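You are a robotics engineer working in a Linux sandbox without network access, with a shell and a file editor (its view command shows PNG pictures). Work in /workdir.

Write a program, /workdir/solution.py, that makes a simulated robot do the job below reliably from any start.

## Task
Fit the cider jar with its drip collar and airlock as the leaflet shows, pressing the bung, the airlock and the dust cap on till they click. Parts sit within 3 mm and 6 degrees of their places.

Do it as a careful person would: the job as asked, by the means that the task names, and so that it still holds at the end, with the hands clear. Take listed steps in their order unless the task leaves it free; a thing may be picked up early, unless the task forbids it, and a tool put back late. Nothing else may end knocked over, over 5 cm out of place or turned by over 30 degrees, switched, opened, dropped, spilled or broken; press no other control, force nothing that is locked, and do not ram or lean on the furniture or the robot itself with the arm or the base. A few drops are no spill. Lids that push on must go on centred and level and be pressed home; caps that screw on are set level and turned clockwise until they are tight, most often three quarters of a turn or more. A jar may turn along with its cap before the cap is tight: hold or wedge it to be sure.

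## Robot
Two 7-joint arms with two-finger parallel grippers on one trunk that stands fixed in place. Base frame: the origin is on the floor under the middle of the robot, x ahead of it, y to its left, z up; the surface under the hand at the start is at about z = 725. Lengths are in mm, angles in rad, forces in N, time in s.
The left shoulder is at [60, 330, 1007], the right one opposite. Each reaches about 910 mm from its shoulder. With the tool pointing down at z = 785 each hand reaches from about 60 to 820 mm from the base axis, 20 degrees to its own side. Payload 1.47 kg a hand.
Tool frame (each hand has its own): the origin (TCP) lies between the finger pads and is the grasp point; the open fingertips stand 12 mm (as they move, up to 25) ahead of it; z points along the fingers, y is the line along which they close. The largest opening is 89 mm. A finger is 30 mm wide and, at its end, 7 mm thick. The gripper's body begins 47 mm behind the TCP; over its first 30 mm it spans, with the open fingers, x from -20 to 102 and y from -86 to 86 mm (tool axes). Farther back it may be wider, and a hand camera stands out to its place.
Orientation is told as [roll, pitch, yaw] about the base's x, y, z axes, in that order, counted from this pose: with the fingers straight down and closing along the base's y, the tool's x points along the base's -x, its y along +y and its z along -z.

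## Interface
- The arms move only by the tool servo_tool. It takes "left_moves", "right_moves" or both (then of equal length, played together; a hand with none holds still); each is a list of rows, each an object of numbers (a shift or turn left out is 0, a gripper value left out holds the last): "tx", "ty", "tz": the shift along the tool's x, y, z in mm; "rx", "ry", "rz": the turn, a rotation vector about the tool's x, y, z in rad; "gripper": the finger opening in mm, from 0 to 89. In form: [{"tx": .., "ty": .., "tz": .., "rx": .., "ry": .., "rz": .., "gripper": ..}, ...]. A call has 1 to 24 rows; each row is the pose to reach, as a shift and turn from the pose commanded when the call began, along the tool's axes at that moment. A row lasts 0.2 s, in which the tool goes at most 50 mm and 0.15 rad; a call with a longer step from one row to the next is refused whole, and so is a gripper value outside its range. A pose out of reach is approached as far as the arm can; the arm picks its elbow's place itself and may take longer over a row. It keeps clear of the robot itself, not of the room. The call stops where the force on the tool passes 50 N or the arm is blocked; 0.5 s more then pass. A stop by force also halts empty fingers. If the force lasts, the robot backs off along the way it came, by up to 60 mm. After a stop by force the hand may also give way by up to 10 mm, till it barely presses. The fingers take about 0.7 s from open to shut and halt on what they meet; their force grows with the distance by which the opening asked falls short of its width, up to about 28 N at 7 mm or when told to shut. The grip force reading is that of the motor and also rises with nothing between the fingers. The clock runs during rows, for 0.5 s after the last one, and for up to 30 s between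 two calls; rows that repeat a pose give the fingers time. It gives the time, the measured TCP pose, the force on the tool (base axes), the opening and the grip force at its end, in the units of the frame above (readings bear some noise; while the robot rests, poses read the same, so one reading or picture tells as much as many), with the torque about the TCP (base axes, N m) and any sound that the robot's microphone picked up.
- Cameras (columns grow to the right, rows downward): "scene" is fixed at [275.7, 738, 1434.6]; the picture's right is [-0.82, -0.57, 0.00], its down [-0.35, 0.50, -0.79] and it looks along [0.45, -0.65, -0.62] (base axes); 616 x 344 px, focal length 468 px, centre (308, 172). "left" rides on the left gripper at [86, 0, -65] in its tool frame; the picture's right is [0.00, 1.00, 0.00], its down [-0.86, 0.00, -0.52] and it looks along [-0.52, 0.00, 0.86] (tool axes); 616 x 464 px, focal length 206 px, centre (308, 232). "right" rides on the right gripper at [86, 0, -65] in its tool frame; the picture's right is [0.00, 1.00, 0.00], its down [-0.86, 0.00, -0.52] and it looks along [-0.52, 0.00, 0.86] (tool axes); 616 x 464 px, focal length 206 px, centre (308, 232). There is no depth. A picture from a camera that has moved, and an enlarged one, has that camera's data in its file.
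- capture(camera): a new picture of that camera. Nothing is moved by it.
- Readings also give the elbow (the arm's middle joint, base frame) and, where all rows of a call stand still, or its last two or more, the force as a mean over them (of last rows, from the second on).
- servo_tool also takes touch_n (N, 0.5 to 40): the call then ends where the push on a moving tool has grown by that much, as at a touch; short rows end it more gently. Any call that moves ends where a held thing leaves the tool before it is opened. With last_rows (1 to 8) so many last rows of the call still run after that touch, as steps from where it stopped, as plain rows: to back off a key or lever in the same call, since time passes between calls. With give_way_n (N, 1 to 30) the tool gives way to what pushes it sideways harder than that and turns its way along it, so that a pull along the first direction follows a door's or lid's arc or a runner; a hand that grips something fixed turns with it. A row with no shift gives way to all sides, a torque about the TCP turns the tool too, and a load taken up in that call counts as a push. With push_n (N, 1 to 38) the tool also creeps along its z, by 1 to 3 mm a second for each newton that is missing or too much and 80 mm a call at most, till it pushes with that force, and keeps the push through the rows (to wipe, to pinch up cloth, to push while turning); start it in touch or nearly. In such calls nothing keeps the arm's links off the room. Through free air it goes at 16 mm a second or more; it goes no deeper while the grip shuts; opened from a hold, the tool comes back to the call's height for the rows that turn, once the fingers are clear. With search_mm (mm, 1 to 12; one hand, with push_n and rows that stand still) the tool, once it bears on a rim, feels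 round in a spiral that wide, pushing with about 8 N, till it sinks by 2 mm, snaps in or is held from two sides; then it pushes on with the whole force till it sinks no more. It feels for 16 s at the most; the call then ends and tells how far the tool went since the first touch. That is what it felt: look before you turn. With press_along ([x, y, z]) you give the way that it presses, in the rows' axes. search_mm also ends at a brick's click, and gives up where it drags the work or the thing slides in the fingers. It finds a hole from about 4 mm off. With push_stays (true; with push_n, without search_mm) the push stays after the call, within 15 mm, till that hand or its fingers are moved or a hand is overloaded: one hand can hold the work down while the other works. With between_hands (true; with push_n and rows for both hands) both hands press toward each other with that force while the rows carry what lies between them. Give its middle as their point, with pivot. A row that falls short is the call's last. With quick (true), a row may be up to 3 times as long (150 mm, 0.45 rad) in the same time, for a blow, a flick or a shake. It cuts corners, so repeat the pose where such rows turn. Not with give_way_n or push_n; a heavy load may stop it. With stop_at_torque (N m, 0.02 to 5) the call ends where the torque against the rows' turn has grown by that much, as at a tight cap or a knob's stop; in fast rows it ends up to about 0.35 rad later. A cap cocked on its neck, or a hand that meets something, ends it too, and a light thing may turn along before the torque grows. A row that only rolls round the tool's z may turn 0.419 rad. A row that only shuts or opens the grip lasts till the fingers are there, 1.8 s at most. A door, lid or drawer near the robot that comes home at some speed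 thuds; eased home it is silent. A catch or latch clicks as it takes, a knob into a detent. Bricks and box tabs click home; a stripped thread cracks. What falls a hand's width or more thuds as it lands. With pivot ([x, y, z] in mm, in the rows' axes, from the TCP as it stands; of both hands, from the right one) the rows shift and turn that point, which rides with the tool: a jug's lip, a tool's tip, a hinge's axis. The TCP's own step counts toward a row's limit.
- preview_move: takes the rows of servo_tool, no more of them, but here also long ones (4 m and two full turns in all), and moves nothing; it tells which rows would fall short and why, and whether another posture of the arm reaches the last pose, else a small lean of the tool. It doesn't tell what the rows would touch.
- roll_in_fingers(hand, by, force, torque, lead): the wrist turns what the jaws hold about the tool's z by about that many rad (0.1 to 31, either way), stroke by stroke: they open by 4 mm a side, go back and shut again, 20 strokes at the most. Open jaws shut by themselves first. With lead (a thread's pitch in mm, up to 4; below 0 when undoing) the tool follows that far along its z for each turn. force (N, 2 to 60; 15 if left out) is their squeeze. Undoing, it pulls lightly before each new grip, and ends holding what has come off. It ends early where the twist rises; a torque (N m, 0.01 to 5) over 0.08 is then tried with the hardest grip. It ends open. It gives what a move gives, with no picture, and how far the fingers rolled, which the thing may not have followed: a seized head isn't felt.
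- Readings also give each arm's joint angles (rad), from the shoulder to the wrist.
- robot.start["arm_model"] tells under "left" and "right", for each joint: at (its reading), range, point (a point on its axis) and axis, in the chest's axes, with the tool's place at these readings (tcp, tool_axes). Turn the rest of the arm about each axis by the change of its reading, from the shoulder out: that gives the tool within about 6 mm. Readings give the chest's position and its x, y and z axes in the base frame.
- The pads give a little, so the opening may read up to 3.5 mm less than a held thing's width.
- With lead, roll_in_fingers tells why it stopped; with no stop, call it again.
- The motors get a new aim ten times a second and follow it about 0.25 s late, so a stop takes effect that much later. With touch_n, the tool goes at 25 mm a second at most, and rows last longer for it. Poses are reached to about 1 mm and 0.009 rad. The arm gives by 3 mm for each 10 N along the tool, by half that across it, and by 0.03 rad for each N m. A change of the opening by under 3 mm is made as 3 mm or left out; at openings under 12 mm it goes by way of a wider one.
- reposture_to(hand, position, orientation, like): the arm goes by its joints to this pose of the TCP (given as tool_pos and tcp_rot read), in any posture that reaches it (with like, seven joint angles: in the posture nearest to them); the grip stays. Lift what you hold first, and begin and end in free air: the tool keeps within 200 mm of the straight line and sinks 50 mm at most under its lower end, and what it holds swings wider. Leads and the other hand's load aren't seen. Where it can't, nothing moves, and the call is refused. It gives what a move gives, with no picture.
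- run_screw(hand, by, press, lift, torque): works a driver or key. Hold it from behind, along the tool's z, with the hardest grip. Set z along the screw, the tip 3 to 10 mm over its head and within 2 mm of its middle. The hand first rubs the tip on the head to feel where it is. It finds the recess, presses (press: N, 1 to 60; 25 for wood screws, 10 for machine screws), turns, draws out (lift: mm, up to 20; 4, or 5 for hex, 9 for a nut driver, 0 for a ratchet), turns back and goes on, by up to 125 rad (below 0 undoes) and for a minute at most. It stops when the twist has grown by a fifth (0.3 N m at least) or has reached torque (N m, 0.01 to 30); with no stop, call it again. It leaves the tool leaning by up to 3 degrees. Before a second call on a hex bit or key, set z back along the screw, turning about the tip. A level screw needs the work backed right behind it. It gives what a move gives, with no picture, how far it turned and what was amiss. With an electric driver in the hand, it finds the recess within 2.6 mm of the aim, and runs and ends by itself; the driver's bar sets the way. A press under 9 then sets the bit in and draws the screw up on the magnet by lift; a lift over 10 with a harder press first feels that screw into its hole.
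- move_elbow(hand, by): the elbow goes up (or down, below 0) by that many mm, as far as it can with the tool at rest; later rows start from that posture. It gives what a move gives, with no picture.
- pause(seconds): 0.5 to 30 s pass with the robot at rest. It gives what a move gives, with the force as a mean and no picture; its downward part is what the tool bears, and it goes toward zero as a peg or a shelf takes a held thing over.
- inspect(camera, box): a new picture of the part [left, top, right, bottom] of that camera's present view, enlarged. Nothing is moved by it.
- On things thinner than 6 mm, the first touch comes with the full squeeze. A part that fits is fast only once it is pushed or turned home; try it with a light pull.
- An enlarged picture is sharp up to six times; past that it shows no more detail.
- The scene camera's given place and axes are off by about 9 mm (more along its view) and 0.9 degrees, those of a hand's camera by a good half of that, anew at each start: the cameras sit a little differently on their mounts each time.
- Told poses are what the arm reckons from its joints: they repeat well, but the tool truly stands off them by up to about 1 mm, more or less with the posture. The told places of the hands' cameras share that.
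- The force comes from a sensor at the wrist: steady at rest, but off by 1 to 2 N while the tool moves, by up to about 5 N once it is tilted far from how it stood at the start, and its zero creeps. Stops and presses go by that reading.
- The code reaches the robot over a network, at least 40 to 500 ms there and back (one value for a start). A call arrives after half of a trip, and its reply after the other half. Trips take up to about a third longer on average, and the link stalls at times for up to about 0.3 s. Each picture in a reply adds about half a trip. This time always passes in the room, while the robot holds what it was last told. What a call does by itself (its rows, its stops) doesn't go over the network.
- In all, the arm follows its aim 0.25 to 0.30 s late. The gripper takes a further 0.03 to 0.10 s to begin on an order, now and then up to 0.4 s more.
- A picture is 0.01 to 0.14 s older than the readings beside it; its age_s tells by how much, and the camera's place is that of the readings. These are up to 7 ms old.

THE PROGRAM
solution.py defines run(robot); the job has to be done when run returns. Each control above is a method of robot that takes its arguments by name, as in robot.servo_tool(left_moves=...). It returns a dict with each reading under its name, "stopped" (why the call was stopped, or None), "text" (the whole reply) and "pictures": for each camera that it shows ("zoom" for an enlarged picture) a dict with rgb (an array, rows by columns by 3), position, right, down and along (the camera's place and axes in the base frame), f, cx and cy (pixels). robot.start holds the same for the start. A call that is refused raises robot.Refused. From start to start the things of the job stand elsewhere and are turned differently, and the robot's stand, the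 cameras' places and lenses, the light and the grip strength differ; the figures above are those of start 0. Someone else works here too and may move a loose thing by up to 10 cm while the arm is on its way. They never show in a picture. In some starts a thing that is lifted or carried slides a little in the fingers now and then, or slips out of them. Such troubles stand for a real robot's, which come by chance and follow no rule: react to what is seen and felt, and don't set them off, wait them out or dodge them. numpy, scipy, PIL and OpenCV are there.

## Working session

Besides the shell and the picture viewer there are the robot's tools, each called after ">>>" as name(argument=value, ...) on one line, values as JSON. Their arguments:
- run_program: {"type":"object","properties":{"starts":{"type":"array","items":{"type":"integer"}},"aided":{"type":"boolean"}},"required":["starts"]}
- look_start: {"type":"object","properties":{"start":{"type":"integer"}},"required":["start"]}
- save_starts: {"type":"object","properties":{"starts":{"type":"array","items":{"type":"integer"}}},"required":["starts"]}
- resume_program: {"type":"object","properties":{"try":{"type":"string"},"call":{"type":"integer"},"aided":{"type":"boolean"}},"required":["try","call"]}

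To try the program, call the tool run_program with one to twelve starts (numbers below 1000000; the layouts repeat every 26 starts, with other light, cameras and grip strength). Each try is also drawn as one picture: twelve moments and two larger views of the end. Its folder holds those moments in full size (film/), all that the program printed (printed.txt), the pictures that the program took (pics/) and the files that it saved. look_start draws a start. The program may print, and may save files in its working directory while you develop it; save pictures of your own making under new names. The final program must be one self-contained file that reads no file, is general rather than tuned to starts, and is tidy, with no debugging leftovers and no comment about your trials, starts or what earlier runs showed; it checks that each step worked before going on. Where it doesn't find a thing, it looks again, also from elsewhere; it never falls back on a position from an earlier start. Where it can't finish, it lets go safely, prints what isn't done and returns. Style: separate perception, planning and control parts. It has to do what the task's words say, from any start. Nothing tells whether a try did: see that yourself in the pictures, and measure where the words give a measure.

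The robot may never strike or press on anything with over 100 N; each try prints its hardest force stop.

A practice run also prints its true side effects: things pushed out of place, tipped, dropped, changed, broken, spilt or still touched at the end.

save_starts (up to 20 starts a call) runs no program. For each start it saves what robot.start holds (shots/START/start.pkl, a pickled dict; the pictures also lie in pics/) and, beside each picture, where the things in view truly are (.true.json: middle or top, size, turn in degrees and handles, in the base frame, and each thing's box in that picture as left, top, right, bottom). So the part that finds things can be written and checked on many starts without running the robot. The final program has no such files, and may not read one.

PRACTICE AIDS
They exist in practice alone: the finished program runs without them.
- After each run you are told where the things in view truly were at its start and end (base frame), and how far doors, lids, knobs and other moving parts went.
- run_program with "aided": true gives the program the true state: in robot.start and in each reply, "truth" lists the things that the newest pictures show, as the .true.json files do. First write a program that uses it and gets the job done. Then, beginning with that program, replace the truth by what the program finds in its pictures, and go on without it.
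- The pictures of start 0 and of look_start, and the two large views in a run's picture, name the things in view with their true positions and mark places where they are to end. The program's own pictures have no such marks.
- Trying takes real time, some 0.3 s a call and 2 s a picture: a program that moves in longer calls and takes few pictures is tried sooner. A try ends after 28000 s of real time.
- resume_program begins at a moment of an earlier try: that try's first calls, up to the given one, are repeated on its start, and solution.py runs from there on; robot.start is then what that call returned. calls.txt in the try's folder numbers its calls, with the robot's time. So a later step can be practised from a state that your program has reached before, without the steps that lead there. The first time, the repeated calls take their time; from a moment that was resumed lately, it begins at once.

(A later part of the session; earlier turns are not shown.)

```bash
cd /workdir; ls; ls dev dev/src; wc -l dev/src/*.py; cat dev/src/a_geometry.py
```

```text
dev
pics
runs
shots
solution.py
start0
dev:
a.png
arm1.py
b.png
ba.py
ba22.pkl
base0.py
exp1.py
exp2.py
exp3.py
exp4.py
exp5.py
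exp6.py
fing.py
hcls.py
k0.py
lib.py
load.py
m1.py
mf.py
mom.py
mont.py
q.py
rec.py
sc0.png
sc1.png
sc2.png
show.py
src
t1.py
t10.py
t2.py
t3.py
t4.py
t5.py
t6.py
t7.py
t8.py
t9.py
tab.py
tab2.py

dev/src:
a_geometry.py
b_fit.py
c_find.py
d_chain.py
e_plan.py
f_hand.py
  270 dev/src/a_geometry.py
  317 dev/src/b_fit.py
  232 dev/src/c_find.py
  108 dev/src/d_chain.py
  260 dev/src/e_plan.py
  111 dev/src/f_hand.py
 1298 total
"""Fit the cider jar with its drip collar, bung, airlock, float and dust cap.

Lengths are in mm, angles in rad and forces in N. Poses are 4 x 4 matrices in the base frame
unless a name says otherwise. The file has five parts: geometry, perception, planning, control
and the job itself.
"""
import copy
import itertools
import math
from dataclasses import dataclass
from functools import cached_property, lru_cache

import cv2
import numpy as np
from scipy.spatial.transform import Rotation

# ======================================================================================
# Geometry: poses, the shapes of the parts and the shape of the hand
# ======================================================================================

TABLE = 725.0
UP = np.array([0.0, 0.0, 1.0])
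FINGERS_DOWN = np.diag([-1.0, 1.0, -1.0])
FULL_OPENING = 89.0


def unit(v):
    v = np.asarray(v, float)
    return v / (np.linalg.norm(v, axis=-1, keepdims=True) + 1e-12)


def heading(angle):
    return np.array([math.cos(angle), math.sin(angle), 0.0])


def bearing(v):
    return math.atan2(v[1], v[0])


def angle_between(a, b):
    return math.acos(np.clip(unit(a) @ unit(b), -1.0, 1.0))


def turn(vector):
    """The rotation matrix of a rotation vector."""
    return cv2.Rodrigues(np.array(vector, float))[0]


def turn_vector(matrix):
    return Rotation.from_matrix(matrix).as_rotvec()


def pose(position=(0.0, 0.0, 0.0), axes=None):
    result = np.eye(4)
    result[:3, 3] = position
    if axes is not None:
        result[:3, :3] = axes
    return result


def inverse(frame):
    return pose(-frame[:3, :3].T @ frame[:3, 3], frame[:3, :3].T)


def shifted(frame, shift):
    return pose(frame[:3, 3] + shift, frame[:3, :3])


def raised(frame, height):
    return shifted(frame, height * UP)


def turned_about(pivot, vector):
    """The motion that turns things about a point."""
    axes = turn(vector)
    return pose(pivot - axes @ pivot, axes)


def apply(frame, points):
    return np.asarray(points, float) @ frame[:3, :3].T + frame[:3, 3]


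def between(start, end, shares):
    """Poses on the straight way from one pose to another."""
    spin = turn_vector(start[:3, :3].T @ end[:3, :3])
    return [pose(start[:3, 3] + share * (end[:3, 3] - start[:3, 3]),
                 start[:3, :3] @ turn(share * spin)) for share in shares]


def gap(start, end):
    """The distance and the angle between two poses."""
    cosine = (np.trace(start[:3, :3].T @ end[:3, :3]) - 1) / 2
    return np.linalg.norm(end[:3, 3] - start[:3, 3]), math.acos(np.clip(cosine, -1.0, 1.0))


def leaning(azimuth, tilt):
    """Tool axes with the fingers leaning toward an azimuth and the camera on that side."""
    out = heading(azimuth)
    x = math.sin(tilt) * UP + math.cos(tilt) * out
    z = math.sin(tilt) * out - math.cos(tilt) * UP
    return np.column_stack([x, np.cross(z, x), z])


@dataclass(frozen=True, eq=False)
class Shape:
    """A solid of revolution, the way up it stands on the finished jar."""
    name: str
    profile: tuple          # (radius, height) corners, counter-clockwise
    rings: tuple            # (radius, height) of the edges that show in a picture
    stripe: tuple = None    # (radius, height) of a dark line round it

    @cached_property
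    def radius(self):
        return max(r for r, _ in self.profile)

    @cached_property
    def height(self):
        return max(z for _, z in self.profile)

    @cached_property
    def _section(self):
        image = np.zeros((int(10 * self.height) + 21, int(10 * self.radius) + 11), np.uint8)
        cv2.fillPoly(image, [np.round(10 * np.array(self.profile)).astype(np.int32) + (0, 10)], 1)
        return cv2.erode(image, np.ones((3, 3), np.uint8)).astype(bool)

    def contains(self, r, z):
        rows, columns = self._section.shape
        return self._section[np.clip(10 * z + 10.5, 0, rows - 1).astype(int),
                             np.clip(10 * r + 0.5, 0, columns - 1).astype(int)]

    @cached_property
    def _distances(self):
        image = np.ones((int(2 * self.height) + 401, int(2 * self.radius) + 201), np.uint8)
        outer = [(0.0, 0.0)] + self.outside + [(0.0, self.height)]
        cv2.fillPoly(image, [np.round(2 * np.array(outer)).astype(np.int32) + (0, 200)], 0)
        return (cv2.distanceTransform(image, cv2.DIST_L2, 5)
                - cv2.distanceTransform(1 - image, cv2.DIST_L2, 5)) / 2

    def distance(self, r, z):
        """The distance to the solid with its hollows filled; it levels off at 100 mm."""
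        rows, columns = self._distances.shape
        return self._distances[np.clip(2 * z + 200.5, 0, rows - 1).astype(int),
                               np.clip(2 * r + 0.5, 0, columns - 1).astype(int)]

    @cached_property
    def outside(self):
        """The corners of the outer wall, from the bottom up."""
        heights = [z for _, z in self.profile]
        first = len(heights) - 1 - heights[::-1].index(0) if heights[-1] else 1
        return list(self.profile[first:heights.index(self.height) + 1])


JAR = Shape(
    "cider jar",
    ((0, 0), (72, 0), (76, 4), (76, 92), (73, 106), (65, 119), (52, 129), (37, 135.5), (22, 139),
     (22, 163.5), (20.5, 165), (17.9, 165), (16.4, 163.5), (16.4, 130), (0, 130)),
    rings=((22, 163.5), (20.5, 165), (17.9, 165), (16.4, 163.5)))
COLLAR = Shape(
    "drip collar",
    ((24, 0), (28, 0), (29, 1), (29, 15), (28, 16), (24, 16), (23, 15), (23, 1)),
    rings=((29, 1), (29, 15), (28, 16), (24, 16), (23, 15), (23, 1)))
BUNG = Shape(
    "bung",
    ((5.2, 0), (14.35, 0), (18.65, 34), (6.7, 34), (5.2, 32.5)),
    rings=((5.2, 0), (14.35, 0), (18.65, 34), (6.7, 34), (5.2, 32.5)))
AIRLOCK = Shape(
    "airlock",
    ((0, 0), (4, 0), (5, 2), (5, 30.3), (18.5, 30.3), (18.5, 85), (16.3, 85), (16.3, 33), (0, 33)),
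    rings=((4, 0), (18.5, 30.3), (18.5, 85), (16.3, 85)),
    stripe=(18.6, 54.3))
FLOAT = Shape(
    "float",
    ((11, 0), (12.5, 0), (12.5, 38.5), (11, 40), (0, 40), (0, 38), (11, 38)),
    rings=((11, 0), (12.5, 0), (12.5, 38.5), (11, 40)))
CAP = Shape(
    "dust cap",
    ((19, 0), (22, 0), (22, 12.8), (20.8, 14), (0, 14), (0, 12), (19, 12)),
    rings=((19, 0), (22, 0), (22, 12.8), (20.8, 14)))
PARTS = (COLLAR, BUNG, AIRLOCK, FLOAT, CAP)


@dataclass(frozen=True, eq=False)
class Body:
    """A shape somewhere: the middle of its lower end and the direction of its upper end."""
    shape: Shape
    foot: np.ndarray
    axis: np.ndarray

    def at(self, height):
        return self.foot + height * self.axis

    @property
    def centre(self):
        return self.at(self.shape.height / 2)

    @property
    def top(self):
        return self.at(self.shape.height)

    @property
    def tilt(self):
        return angle_between(self.axis, UP)

    def moved(self, motion):
        return Body(self.shape, apply(motion, self.foot), motion[:3, :3] @ self.axis)

    def polar(self, points):
        """The points' distances from the axis and their heights along it."""
        offset = points - self.foot
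        z = offset @ self.axis
        return np.sqrt(np.maximum(np.einsum("...i,...i", offset, offset) - z * z, 0.0)), z

    def distance(self, points):
        return self.shape.distance(*self.polar(points))

    def circle(self, radius, height, count):
        """Points on a circle round the axis, and its tangents there."""
        a = unit(np.cross(self.axis, (0.31, 0.83, 0.46)))
        b = np.cross(self.axis, a)
        angles = np.linspace(0, 2 * math.pi, count, endpoint=False)[:, None]
        return (self.at(height) + radius * (np.cos(angles) * a + np.sin(angles) * b),
                np.cos(angles) * b - np.sin(angles) * a)


def upright(shape, foot):
    return Body(shape, np.array(foot, float), UP)


@dataclass(frozen=True)
class Seat:
    """Where a part belongs, and how it is put there."""
    host: Shape         # the thing that it goes into or over
    height: float       # of its lower end above the table
    depth: float        # of its lower end under the host's top
    free: float         # so much of its lower end must be clear of the fingers
    pitch: float        # the angle between fingers and part that suits best
    force: float        # the most that pressing it home may take; 0 where it rests loose


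SEATS = {
    COLLAR: Seat(JAR, 138.0, 27.0, 2.0, 0.1, 0.0),
    BUNG: Seat(JAR, 150.0, 15.0, 20.0, 0.1, 38.0),
    AIRLOCK: Seat(BUNG, 154.5, 29.5, 42.0, 1.4, 32.0),
    FLOAT: Seat(AIRLOCK, 187.0, 52.5, 28.0, 0.45, 0.0),
    CAP: Seat(AIRLOCK, 228.0, 11.5, 1.5, 0.45, 26.0),
}


def seated(shape, jar):
    return jar if shape is JAR else upright(shape, jar.at(SEATS[shape].height))


def fingertip(opening):
    """How far the fingertips stand ahead of the TCP; the fingers swing on 55 mm links."""
    return math.sqrt(55.0 ** 2 - (opening / 2 - 8.9) ** 2) - 29.95


def finger_boxes(opening):
    """(lowest corner, highest corner) of the fingers and their links, in the tool frame."""
    tip, y = fingertip(opening), opening / 2
    one_side = [((-15.5, y, tip - 40), (15.5, y + 7, tip)),
                ((-9, y + 5, tip - 45), (9, y + 14, tip - 13)),
                ((-16, y + 3, tip - 62), (16, y + 26, tip - 38))]
    return one_side + [((x0, -y1, z0), (x1, -y0, z1)) for (x0, y0, z0), (x1, y1, z1) in one_side]


PALM = ((-22, -55, -100), (22, 55, -47))
CAMERA = pose((86, 0, -65), np.array([[0, 1, 0], [-0.8564, 0, -0.5163], [-0.5163, 0, 0.8564]]).T)
```

```bash
cd /workdir; cat dev/src/b_fit.py dev/src/c_find.py
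```

```text
# ======================================================================================
# Perception: camera views and the fitting of shapes to their edges
# ======================================================================================

@dataclass(frozen=True)
class Mount:
    """How a hand camera truly sits on its hand."""
    frame: np.ndarray
    zoom: float = 1.0


class View:
    """A picture and the camera that took it."""

    def __init__(self, picture, mount=None, opening=None):
        told = pose(picture["position"],
                    np.column_stack([picture["right"], picture["down"], picture["along"]]))
        self.tool = None if mount is None else told @ inverse(CAMERA)
        self.frame = told if mount is None else self.tool @ mount.frame
        self.eye = self.frame[:3, 3]
        self.f = picture["f"] * (1.0 if mount is None else mount.zoom)
        self.centre = np.array([picture["cx"], picture["cy"]]) - 0.5
        self.rgb = picture["rgb"]
        self.size = np.array(self.rgb.shape[1::-1])
        self.opening = opening

    def project(self, points):
        local = (points - self.eye) @ self.frame[:3, :3]
        return local[..., :2] / np.maximum(local[..., 2:], 1.0) * self.f + self.centre

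    def onto_level(self, pixels, height):
        """Where the rays through some pixels meet a level plane."""
        slopes = (np.asarray(pixels, float) - self.centre) / self.f
        rays = np.concatenate([slopes, np.ones_like(slopes[..., :1])], -1) @ self.frame[:3, :3].T
        return self.eye + rays * (height - self.eye[2]) / np.minimum(rays[..., 2:], -1e-3)

    def scale(self, point):
        """Pixels to a millimetre at a point."""
        return self.f / max((point - self.eye) @ self.frame[:3, 2], 1.0)

    def shows(self, pixels, border=4):
        return ((pixels >= border) & (pixels <= self.size - 1 - border)).all(-1)

    def look_up(self, image, pixels):
        index = np.clip(pixels + 0.5, 0, self.size - 1).astype(int)
        return image[index[..., 1], index[..., 0]]

    @cached_property
    def smooth(self):
        return cv2.GaussianBlur(self.rgb.astype(np.float32), (0, 0), 1.1)

    @cached_property
    def _edge_tensor(self):
        gx, gy = (cv2.Sobel(self.smooth, cv2.CV_32F, *order) / 8 for order in ((1, 0), (0, 1)))
        xx, xy, yy = (gx * gx).sum(-1), (gx * gy).sum(-1), (gy * gy).sum(-1)
        return np.dstack([xx - yy, 2 * xy]) / (np.sqrt(xx + yy)[..., None] + 4.0) ** 2

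    def edge_field(self, blur):
        """Edge strength and direction (as cosine and sine of the doubled angle), spread out."""
        return cv2.GaussianBlur(self._edge_tensor, (0, 0), max(blur, 0.6))

    def sample(self, pixels):
        return cv2.remap(self.smooth, pixels.astype(np.float32), None, cv2.INTER_LINEAR,
                         borderMode=cv2.BORDER_REPLICATE)


@dataclass(frozen=True)
class Edges:
    """Points where a picture should show an edge, or a dark line, along a tangent."""
    points: np.ndarray
    tangents: np.ndarray
    dark: np.ndarray

    def __getitem__(self, keep):
        return Edges(self.points[keep], self.tangents[keep], self.dark[keep])

    def moved(self, motion):
        return Edges(apply(motion, self.points), self.tangents @ motion[:3, :3].T, self.dark)

    def in_picture(self, view):
        """The pixels and the edge normals there."""
        pixels = view.project(self.points)
        along = unit(view.project(self.points + 0.1 * self.tangents) - pixels)
        return pixels, along[:, ::-1] * (1, -1)


def joined_edges(pieces):
    return Edges(np.vstack([points for points, _, _ in pieces]),
                 np.vstack([np.broadcast_to(unit(tangents), points.shape)
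                            for points, tangents, _ in pieces]),
                 np.concatenate([np.full(len(points), dark) for points, _, dark in pieces]))


def body_edges(body, eye):
    """A body's rings and the straight outlines of its walls, as seen from an eye."""
    shape = body.shape
    pieces = [(*body.circle(r, z, int(12 + 2.5 * r)), False) for r, z in shape.rings]
    if shape.stripe:
        pieces.append((*body.circle(*shape.stripe, 90), True))
    distance, level = body.polar(eye)
    toward = unit(eye - body.at(level))
    for (r0, z0), (r1, z1) in zip(shape.outside, shape.outside[1:]):
        if z1 - z0 < 8 or r0 > 40:
            continue
        cosine = (r0 + (r1 - r0) * (level - z0) / (z1 - z0)) / max(distance, 1e-3)
        if abs(cosine) > 0.97:
            continue
        for side in (1, -1):
            out = cosine * toward + side * math.sqrt(1 - cosine ** 2) * np.cross(body.axis, toward)
            low, high = body.at(z0) + r0 * out, body.at(z1) + r1 * out
            shares = np.linspace(0.08, 0.92, int((z1 - z0) / 1.6))[:, None]
            pieces.append((low + shares * (high - low), high - low, False))
    return joined_edges(pieces)


def hidden_by_bodies(points, eye, bodies):
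    rays = unit(eye - points)
    hidden = np.zeros(len(points), bool)
    for body in bodies:
        bound = math.hypot(body.shape.radius, body.shape.height / 2)
        nearest = np.einsum("ij,ij->i", body.centre - points, rays)
        miss = np.linalg.norm(points + nearest[:, None] * rays - body.centre, axis=1)
        near = np.flatnonzero((miss < bound) & (nearest > -bound) & ~hidden)
        steps = np.maximum(nearest[near, None] + np.linspace(-bound, bound, 90), 0.7)
        samples = points[near, None] + steps[..., None] * rays[near, None]
        hidden[near] = body.shape.contains(*body.polar(samples)).any(1)
    return hidden


def hidden_by_hand(points, eye, tool, opening):
    to_tool = inverse(tool)
    start = apply(to_tool, eye)
    rays = apply(to_tool, points) - start + 1e-9
    hidden = np.zeros(len(points), bool)
    for low, high in finger_boxes(opening) + [PALM]:
        a, b = (np.array(low) - 0.6 - start) / rays, (np.array(high) + 0.6 - start) / rays
        hidden |= np.minimum(a, b).max(1) < np.minimum(np.maximum(a, b).min(1), 1.0)
    return hidden


def visible_edges(view, bodies, others=()):
    """The edges of some bodies that neither they, the hand nor other bodies hide."""
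    pieces = [body_edges(body, view.eye) for body in bodies]
    edges = Edges(*(np.concatenate([getattr(piece, field) for piece in pieces])
                    for field in ("points", "tangents", "dark")))
    edges = edges[view.shows(view.project(edges.points))]
    if view.tool is not None:
        edges = edges[~hidden_by_hand(edges.points, view.eye, view.tool, view.opening)]
    return edges[~hidden_by_bodies(edges.points, view.eye, [*bodies, *others])]


def match_edges(view, edges, width):
    """The nearest strong edge across each model edge: pixels, normals, offsets and weights."""
    pixels, normals = edges.in_picture(view)
    steps = np.arange(-width - 0.5, width + 0.51, 0.25)
    colours = view.sample(pixels[:, None] + normals[:, None] * steps[:, None])
    strength = np.linalg.norm(colours[:, 4:] - colours[:, :-4], axis=-1)
    brightness = colours.mean(-1)[edges.dark]
    strength[edges.dark] = (brightness.max(1, keepdims=True) - brightness[:, 2:-2]) / 2
    steps = steps[2:-2]
    peaks = np.zeros_like(strength)
    inner = strength[:, 1:-1]
    peaks[:, 1:-1] = inner * ((inner >= strength[:, :-2]) & (inner >= strength[:, 2:]))
    best = (peaks / (peaks + 8) * np.exp(-0.5 * (steps / width) ** 2)).argmax(1)
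    found = peaks[np.arange(len(best)), best]
    return pixels, normals, steps[best], np.clip((found - 1.5) / 5, 0, 1)


@dataclass(frozen=True)
class Freedom:
    """One way in which a fit may move a model: a shift or a turn, up to some amount."""
    twist: np.ndarray
    reach: float
    step: float


def slide(direction, reach, step=1.0):
    return Freedom(np.concatenate([direction, np.zeros(3)]), reach, step)


def swing(direction, reach, step=0.04):
    return Freedom(np.concatenate([np.zeros(3), direction]), reach, step)


@dataclass(frozen=True)
class Fit:
    motion: np.ndarray
    support: float      # the share of the model's visible edges that the picture confirms
    count: int          # how many edge points were visible

    @property
    def evidence(self):
        """Above zero where more edges speak for the model than against it."""
        return self.count * (self.support - 0.45)


class EdgeFitter:
    """Moves a model, by a grid search and then by least squares, onto the edges in some views.

    `edges_of(view, motion)` gives the model's visible edges after a motion.
    """

    def __init__(self, views, edges_of, pivot, freedoms):
        self.views, self.edges_of, self.pivot = views, edges_of, pivot
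        self.twists = np.array([freedom.twist for freedom in freedoms])
        self.reach = np.array([freedom.reach for freedom in freedoms])
        self.step = np.array([freedom.step for freedom in freedoms])

    def best(self, tries=4):
        fits = [self._refine(amounts) for amounts in self._search(tries)]
        return max(fits, key=lambda fit: fit.support, default=Fit(np.eye(4), 0.0, 0))

    def _motion(self, amounts):
        twist = amounts @ self.twists
        return shifted(turned_about(self.pivot, twist[3:]), twist[:3])

    def _search(self, tries):
        counts = (self.reach / self.step).astype(int)
        grid = np.array(list(itertools.product(*(range(-n, n + 1) for n in counts))))
        twists = (grid * self.step) @ self.twists
        turns = Rotation.from_rotvec(twists[:, 3:]).as_matrix().transpose(0, 2, 1)
        scores = np.zeros(len(grid))
        for view in self.views:
            edges = self.edges_of(view, np.eye(4))
            if len(edges.points) < 12:
                continue
            edges = edges[::1 + len(edges.points) // 200]
            nx, ny = edges.in_picture(view)[1].T
            direction = np.column_stack([nx * nx - ny * ny, 2 * nx * ny])
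            field = view.edge_field(0.5 * self.step[0] * view.scale(self.pivot))
            for part in np.array_split(np.arange(len(grid)), 1 + len(grid) // 2000):
                points = (edges.points - self.pivot) @ turns[part]
                pixels = view.project(points + (self.pivot + twists[part, :3])[:, None])
                agreement = (view.look_up(field, pixels) * direction).sum(-1)
                scores[part] += np.sqrt(np.maximum(agreement, 0)).sum(1)
        starts = []
        while len(starts) < tries and scores.max() > 0:
            cell = grid[scores.argmax()]
            starts.append(cell * self.step)
            scores[np.abs(grid - cell).max(1) <= 1] = 0
        return starts

    def _refine(self, amounts):
        for width in (1.0, 0.7, 0.45, 0.3):
            visible = [self.edges_of(view, self._motion(amounts)) for view in self.views]
            if sum(len(edges.points) for edges in visible) < 12:
                return Fit(self._motion(amounts), 0.0, 0)
            for _ in range(2):
                rows, errors, weights = self._linearise(visible, amounts, width)
                prior = np.diag(1 / self.reach ** 2)
                change = np.linalg.solve(rows.T @ (rows * weights[:, None]) + 4 * prior,
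                                         rows.T @ (errors * weights) - 4 * prior @ amounts)
                step = self._motion(amounts + change) @ inverse(self._motion(amounts))
                visible = [edges.moved(step) for edges in visible]
                amounts = amounts + change
        _, _, weights = self._linearise(visible, amounts, 0.3)
        return Fit(self._motion(amounts), float(weights.mean()), len(weights))

    def _linearise(self, visible, amounts, width):
        pivot = apply(self._motion(amounts), self.pivot)
        rows, errors, weights = [], [], []
        for view, edges in zip(self.views, visible):
            if not len(edges.points):
                continue
            span = max(width * view.scale(pivot), 2.5)
            pixels, normals, offsets, found = match_edges(view, edges, span)
            flow = self.twists[:, None, :3] + np.cross(self.twists[:, None, 3:], edges.points - pivot)
            rows.append(((view.project(edges.points + 1e-3 * flow) - pixels) * normals).sum(-1).T * 1e3)
            errors.append(offsets)
            weights.append(found / (1 + (offsets / (0.5 * span)) ** 2))
        return np.vstack(rows), np.concatenate(errors), np.concatenate(weights)


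def fit_bodies(views, bodies, freedoms, others=(), tries=4):
    """Fits bodies that move as one; gives them moved, and the fit."""
    def edges_of(view, motion):
        return visible_edges(view, [body.moved(motion) for body in bodies], others)

    fit = EdgeFitter(views, edges_of, bodies[0].centre, freedoms).best(tries)
    return [body.moved(fit.motion) for body in bodies], fit


def finger_edges(opening):
    """The outlines of the fingers that the hand's own camera sees, in the tool frame."""
    lines = (((-15.25, 0.05, -6), (-15.25, 0.05, -32), 20),
             ((-10, 0.05, -1.04), (10, 0.05, -1.04), 16),
             ((15.45, 7.04, -4), (15.45, 7.04, -14), 12),
             ((14.45, 3, -1.22), (14.45, 6, -1.22), 12),
             ((15.45, 3, -39.85), (15.45, 6, -39.85), 8))
    pieces = []
    for side, (start, end, count) in itertools.product((1, -1), lines):
        points = (np.linspace(start, end, count) + (0, opening / 2, fingertip(opening))) * (1, side, 1)
        pieces.append((points, points[1] - points[0], False))
    return joined_edges(pieces)


def calibrate_mount(pictures, openings):
    """Finds a hand camera's true place from pictures of its own fingers."""
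    at_rest = dict(zip(("right", "down", "along", "position"), CAMERA[:3].T))

    def attempt(zoom, start, reach):
        views = [View({**picture, **at_rest}, Mount(start, zoom), opening)
                 for picture, opening in zip(pictures, openings)]

        def edges_of(view, motion):
            edges = finger_edges(view.opening).moved(motion)
            return edges[view.shows(view.project(edges.points))]

        freedoms = ([slide(axis, reach) for axis in np.eye(3)]
                    + [swing(axis, 0.012) for axis in np.eye(3)])
        fit = EdgeFitter(views, edges_of, np.zeros(3), freedoms).best()
        return Mount(inverse(fit.motion) @ start, zoom), fit.support

    mount, _ = attempt(1.0, CAMERA, 11.0)
    return attempt(1.0, mount.frame, 0.9)


# ======================================================================================
# Perception: finding the things on the table
# ======================================================================================

COLOURS = {     # ranges of hue (degrees), saturation and lightness, all counted from the table's
    JAR: ((40, 58), (0.55, 1.4), (-0.9, 0.7)),
    COLLAR: ((10, 46), (0.14, 0.80), (-2.0, -0.2)),
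    BUNG: ((22, 42), (0.80, 2.0), (-0.9, 0.7)),
    AIRLOCK: ((-180, 180), (0.0, 0.32), (0.18, 1.1)),
    FLOAT: ((62, 90), (0.70, 2.5), (-0.8, 0.8)),
    CAP: ((-8, 21), (0.70, 2.0), (-1.0, 0.6)),
}
CELL = 5.0
GRID = np.stack(np.meshgrid(np.arange(250, 1151, CELL), np.arange(-750, 901, CELL),
                            indexing="ij"), -1)
TALLEST = 1005.0


def on_level(points, height):
    return np.concatenate([points, np.full_like(points[..., :1], height)], -1)


def in_grid(image, points):
    """The values of a map of the table under some points."""
    index = np.clip((points[..., :2] - GRID[0, 0]) / CELL + 0.5, 0, np.subtract(image.shape[:2], 1))
    return image[index[..., 0].astype(int), index[..., 1].astype(int)]


def disc(radius):
    size = 2 * int(radius / CELL + 0.5) + 1
    return cv2.getStructuringElement(cv2.MORPH_ELLIPSE, (size, size))


def tints(view):
    """Red over green and green over blue, as logarithms, and the lightness."""
    logs = np.log(cv2.GaussianBlur(view.rgb.astype(np.float32), (0, 0), 0.7) + 4)
    return -np.diff(logs), logs.mean(-1)


def table_tint(view):
    """The table's colour, from a view of the space in front of the robot."""
    pixels = view.project(on_level(GRID[40:100, 90:210].reshape(-1, 2), TABLE))
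    samples = view.look_up(tints(view)[0], pixels[view.shows(pixels)])[::8]
    neighbours = np.linalg.norm(samples[:, None] - samples, axis=-1) < 0.06
    return np.median(samples[neighbours[neighbours.sum(1).argmax()]], axis=0)


class Colours:
    """Sorts the pixels of a view from above by their colour."""

    def __init__(self, view, table):
        self.view = view
        self.scale = view.scale(view.onto_level(view.centre, TABLE))
        tint, light = tints(view)
        red, green = np.moveaxis(tint - table, -1, 0)
        self.hue, self.saturation = np.degrees(np.arctan2(green, red)), np.hypot(red, green)
        plain = (self.saturation < 0.12).astype(np.float32)
        small = [cv2.GaussianBlur(cv2.resize(image, None, fx=1 / 8, fy=1 / 8,
                                             interpolation=cv2.INTER_AREA), (0, 0), 7 * self.scale)
                 for image in (plain * light, plain)]
        self.light = light - cv2.resize(small[0] / (small[1] + 1e-9), tuple(view.size))
        table = (self.saturation < 0.14) & (self.light < 0.18) & (self.light > -0.75)
        table = cv2.morphologyEx(table.astype(np.uint8), cv2.MORPH_OPEN, np.ones((5, 5)))
        self.table = self._patches(table, 2500, np.inf)

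    def _patches(self, mask, least, most):
        """A mask's connected patches within a range of areas, in square mm of the table."""
        _, labels, stats, _ = cv2.connectedComponentsWithStats(mask.astype(np.uint8))
        areas = stats[:, cv2.CC_STAT_AREA] / self.scale ** 2
        return ((areas > least) & (areas < most))[labels] & (labels > 0)

    def of(self, shape):
        """The pixels that have a thing's colour, in patches of about its size."""
        mask = np.all([(low <= values) & (values <= high) for values, (low, high)
                       in zip((self.hue, self.saturation, self.light), COLOURS[shape])], axis=0)
        if shape in (COLLAR, AIRLOCK):
            mask &= cv2.dilate(self.saturation, np.ones((7, 7))) < 0.85
        area = shape.radius * (math.pi * shape.radius + shape.height)
        return self._patches(mask, 0.04 * area, (8 if shape is JAR else 2.2) * area)

    def mapped(self, mask, points):
        """A mask's values where some points fall in the picture."""
        pixels = self.view.project(points)
        return self.view.look_up(mask, pixels) & self.view.shows(pixels, 2)


class Survey:
    """What several views from above tell: where the table is bare, how high anything that
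    covers it can be, and where the things of the job may be."""

    def __init__(self, sortings, loose):
        self.sortings = sortings
        bare = np.any([colours.mapped(colours.table, on_level(GRID, TABLE))
                       for colours in sortings], axis=0)
        wide = cv2.morphologyEx(bare.astype(np.uint8), cv2.MORPH_OPEN, disc(45)).astype(bool)
        self.low, self.high = GRID[wide].min(0), GRID[wide].max(0)
        self.bare = bare & self._over_table(GRID)
        self.heights = np.where(self.bare, TABLE, TALLEST)
        for height in np.arange(TABLE + 10, TALLEST, 10):
            unknown = self.heights == TALLEST
            self.heights[unknown] = np.where(self._seen_through(GRID[unknown], height), height, TALLEST)
        self.places = {shape: self._places_of(shape) for shape in (JAR, *loose)}
        for shape in loose:
            for place in self.places[shape][:1]:
                self._level_off(shape, place)

    def _level_off(self, shape, place):
        """Gives the map a part's own height: views overstate it, and see through the airlock."""
        distance = np.linalg.norm(GRID - place[:2], axis=-1)
        height = TABLE + min(shape.height, 40.0) + 5
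        self.heights[(distance < shape.radius + 12) & (self.heights > height)] = height
        if shape is AIRLOCK:
            self.heights[(distance < 70) & self.bare & (self._votes(shape, 18.0) > 0)] = height

    def clear(self, body):
        """Takes a thing whose pose is known off the map."""
        near = body.distance(on_level(GRID, min(body.centre[2], TABLE + 40))) < 12
        _, labels = cv2.connectedComponents((self.heights > TABLE).astype(np.uint8))
        patch = np.isin(labels, labels[near & (labels > 0)])
        reach = math.hypot(body.shape.radius, body.shape.height / 2) + 18
        alone = not (patch & (np.linalg.norm(GRID - body.centre[:2], axis=-1) > reach)).any()
        self.heights[near | (patch & alone)] = TABLE

    def _over_table(self, points):
        return ((points[..., :2] >= self.low) & (points[..., :2] <= self.high)).all(-1)

    def _seen_through(self, places, height):
        points = on_level(places, height)
        return np.any([colours.mapped(colours.table, points) & self._over_table(
            colours.view.onto_level(colours.view.project(points), TABLE))
            for colours in self.sortings], axis=0)

    def _votes(self, shape, height):
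        points = on_level(GRID, TABLE + height)
        return sum(1.0 * colours.mapped(colours.of(shape), points) for colours in self.sortings)

    def _places_of(self, shape):
        """The likeliest places of a thing, the best first: of its colour, with table round it."""
        height, radius = (120.0, 50.0) if shape is JAR else (12.0, shape.radius)
        votes = self._votes(shape, height)
        if shape is not AIRLOCK:
            votes *= np.where(self.heights >= TABLE + height, 1.0, 0.3)
        votes *= np.where(self.heights < TABLE + height + 130, 1.0, 0.3) * self._over_table(GRID)
        inner, rim = disc(radius), disc(radius + 40) - np.pad(disc(radius + 25), 3)
        scores = (cv2.filter2D(votes, -1, inner / inner.sum())
                  * (0.05 + cv2.filter2D(1.0 * self.bare, -1, rim / rim.sum())) ** 2)
        places = []
        while len(places) < 3 and scores.max() > 0.05:
            place = GRID[np.unravel_index(scores.argmax(), scores.shape)]
            places.append(np.append(place, TABLE + height))
            scores[np.linalg.norm(GRID - place, axis=-1) < 1.5 * shape.radius + 25] = 0
        return places


def lying(shape, place, azimuth):
    """A part on its side, its middle over a place and its upper end toward an azimuth."""
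    (r0, z0), (r1, z1) = max(zip(shape.outside, shape.outside[1:]), key=lambda w: w[1][1] - w[0][1])
    slope = math.atan2(r1 - r0, z1 - z0)
    axis = math.cos(slope) * heading(azimuth) + math.sin(slope) * UP
    level = TABLE + r0 * math.cos(slope) + (shape.height / 2 - z0) * math.sin(slope)
    return Body(shape, np.append(place[:2], level) - shape.height / 2 * axis, axis)


def standing(shape, place, way=1):
    """A part on the table: right way up for `way` 1, upside down for -1."""
    return Body(shape, np.append(place[:2], TABLE + (way < 0) * shape.height), way * UP)


def refit_resting(view, body, others, reach, twist=0.12, tries=4):
    """Fits a part that rests on the table, searching `reach` mm round where it was."""
    step = max(1.0, reach / 9)
    if abs(body.axis[2]) > 0.7:
        freedoms = [slide(axis, reach, step) for axis in np.eye(3)[:2]]
    else:
        along = heading(bearing(body.axis))
        freedoms = [slide(np.cross(UP, along), reach, step), swing(UP, twist, 0.06 * step),
                    slide(along, reach * max(1.0, body.shape.height / 50), step)]
    (body,), fit = fit_bodies([view], [body], freedoms + [slide(UP, 2.0, 3.0)], others, tries)
    return body, fit


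def recognise(view, shape, place, others):
    """The resting pose near a place that best explains a close view, and its fit."""
    if shape is JAR:
        guesses = [standing(JAR, place + (x, y, 0)) for x in (-10, 0, 10) for y in (-10, 0, 10)]
    else:
        guesses = [standing(shape, place, way) for way in ((1,) if shape is COLLAR else (1, -1))]
        for azimuth in np.arange(12) * math.pi / 6:
            guesses.append(lying(shape, place - 8 * (shape is AIRLOCK) * heading(azimuth), azimuth))
    fits = [refit_resting(view, guess, others, 7.0 if shape is JAR else 15.0, 0.3, 2)
            for guess in guesses]
    fits.sort(key=lambda pair: -pair[1].evidence)
    return max((refit_resting(view, body, others, 3.0) for body, _ in fits[:4]),
               key=lambda pair: pair[1].evidence)


def fit_in_hand(view, held, reach=5.0, twist=0.16):
    """Fits a part between the fingers, which may have slid, turned or been squashed there."""
    tool = view.tool
    x, y, z = tool[:3, :3].T
    body = held.moved(tool)
    squash = min(1.0, (view.opening + 0.5) / (2 * held.shape.radius)) if held.shape is BUNG else 1.0
    widened = copy.copy(view)
    widened.opening = view.opening / squash

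    def edges_of(view, motion):
        moved = body.moved(motion)
        edges = visible_edges(widened, [moved])
        across = (edges.points - moved.centre) @ y
        return Edges(edges.points - (1 - squash) * across[:, None] * y, edges.tangents, edges.dark)

    step = max(1.0, reach / 8)
    freedoms = [slide(x, reach, step), slide(z, reach, step), slide(y, 0.9),
                swing(y, twist, 0.04 * step), swing(np.cross(y, body.axis), 0.03)]
    fit = EdgeFitter([view], edges_of, body.centre, freedoms).best()
    return body.moved(inverse(tool) @ fit.motion), fit


def fit_upright(view, bodies, others, reach):
    """Fits things that stand on one another, searching `reach` mm to all sides."""
    freedoms = [slide(axis, reach) for axis in np.eye(3)[:2]] + [slide(UP, 2.0)]
    return fit_bodies([view], bodies, freedoms, others)


def fit_freely(view, body, others, reach, twist):
    """Fits a part that may be shifted and tilted any way."""
    a, b = np.linalg.svd(body.axis[None])[2][1:]
    freedoms = ([slide(axis, reach, max(1.0, reach / 4)) for axis in np.eye(3)]
                + [swing(axis, twist, max(0.06, twist / 3)) for axis in (a, b)])
    (body,), fit = fit_bodies([view], [body], freedoms, others)
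    return body, fit
```

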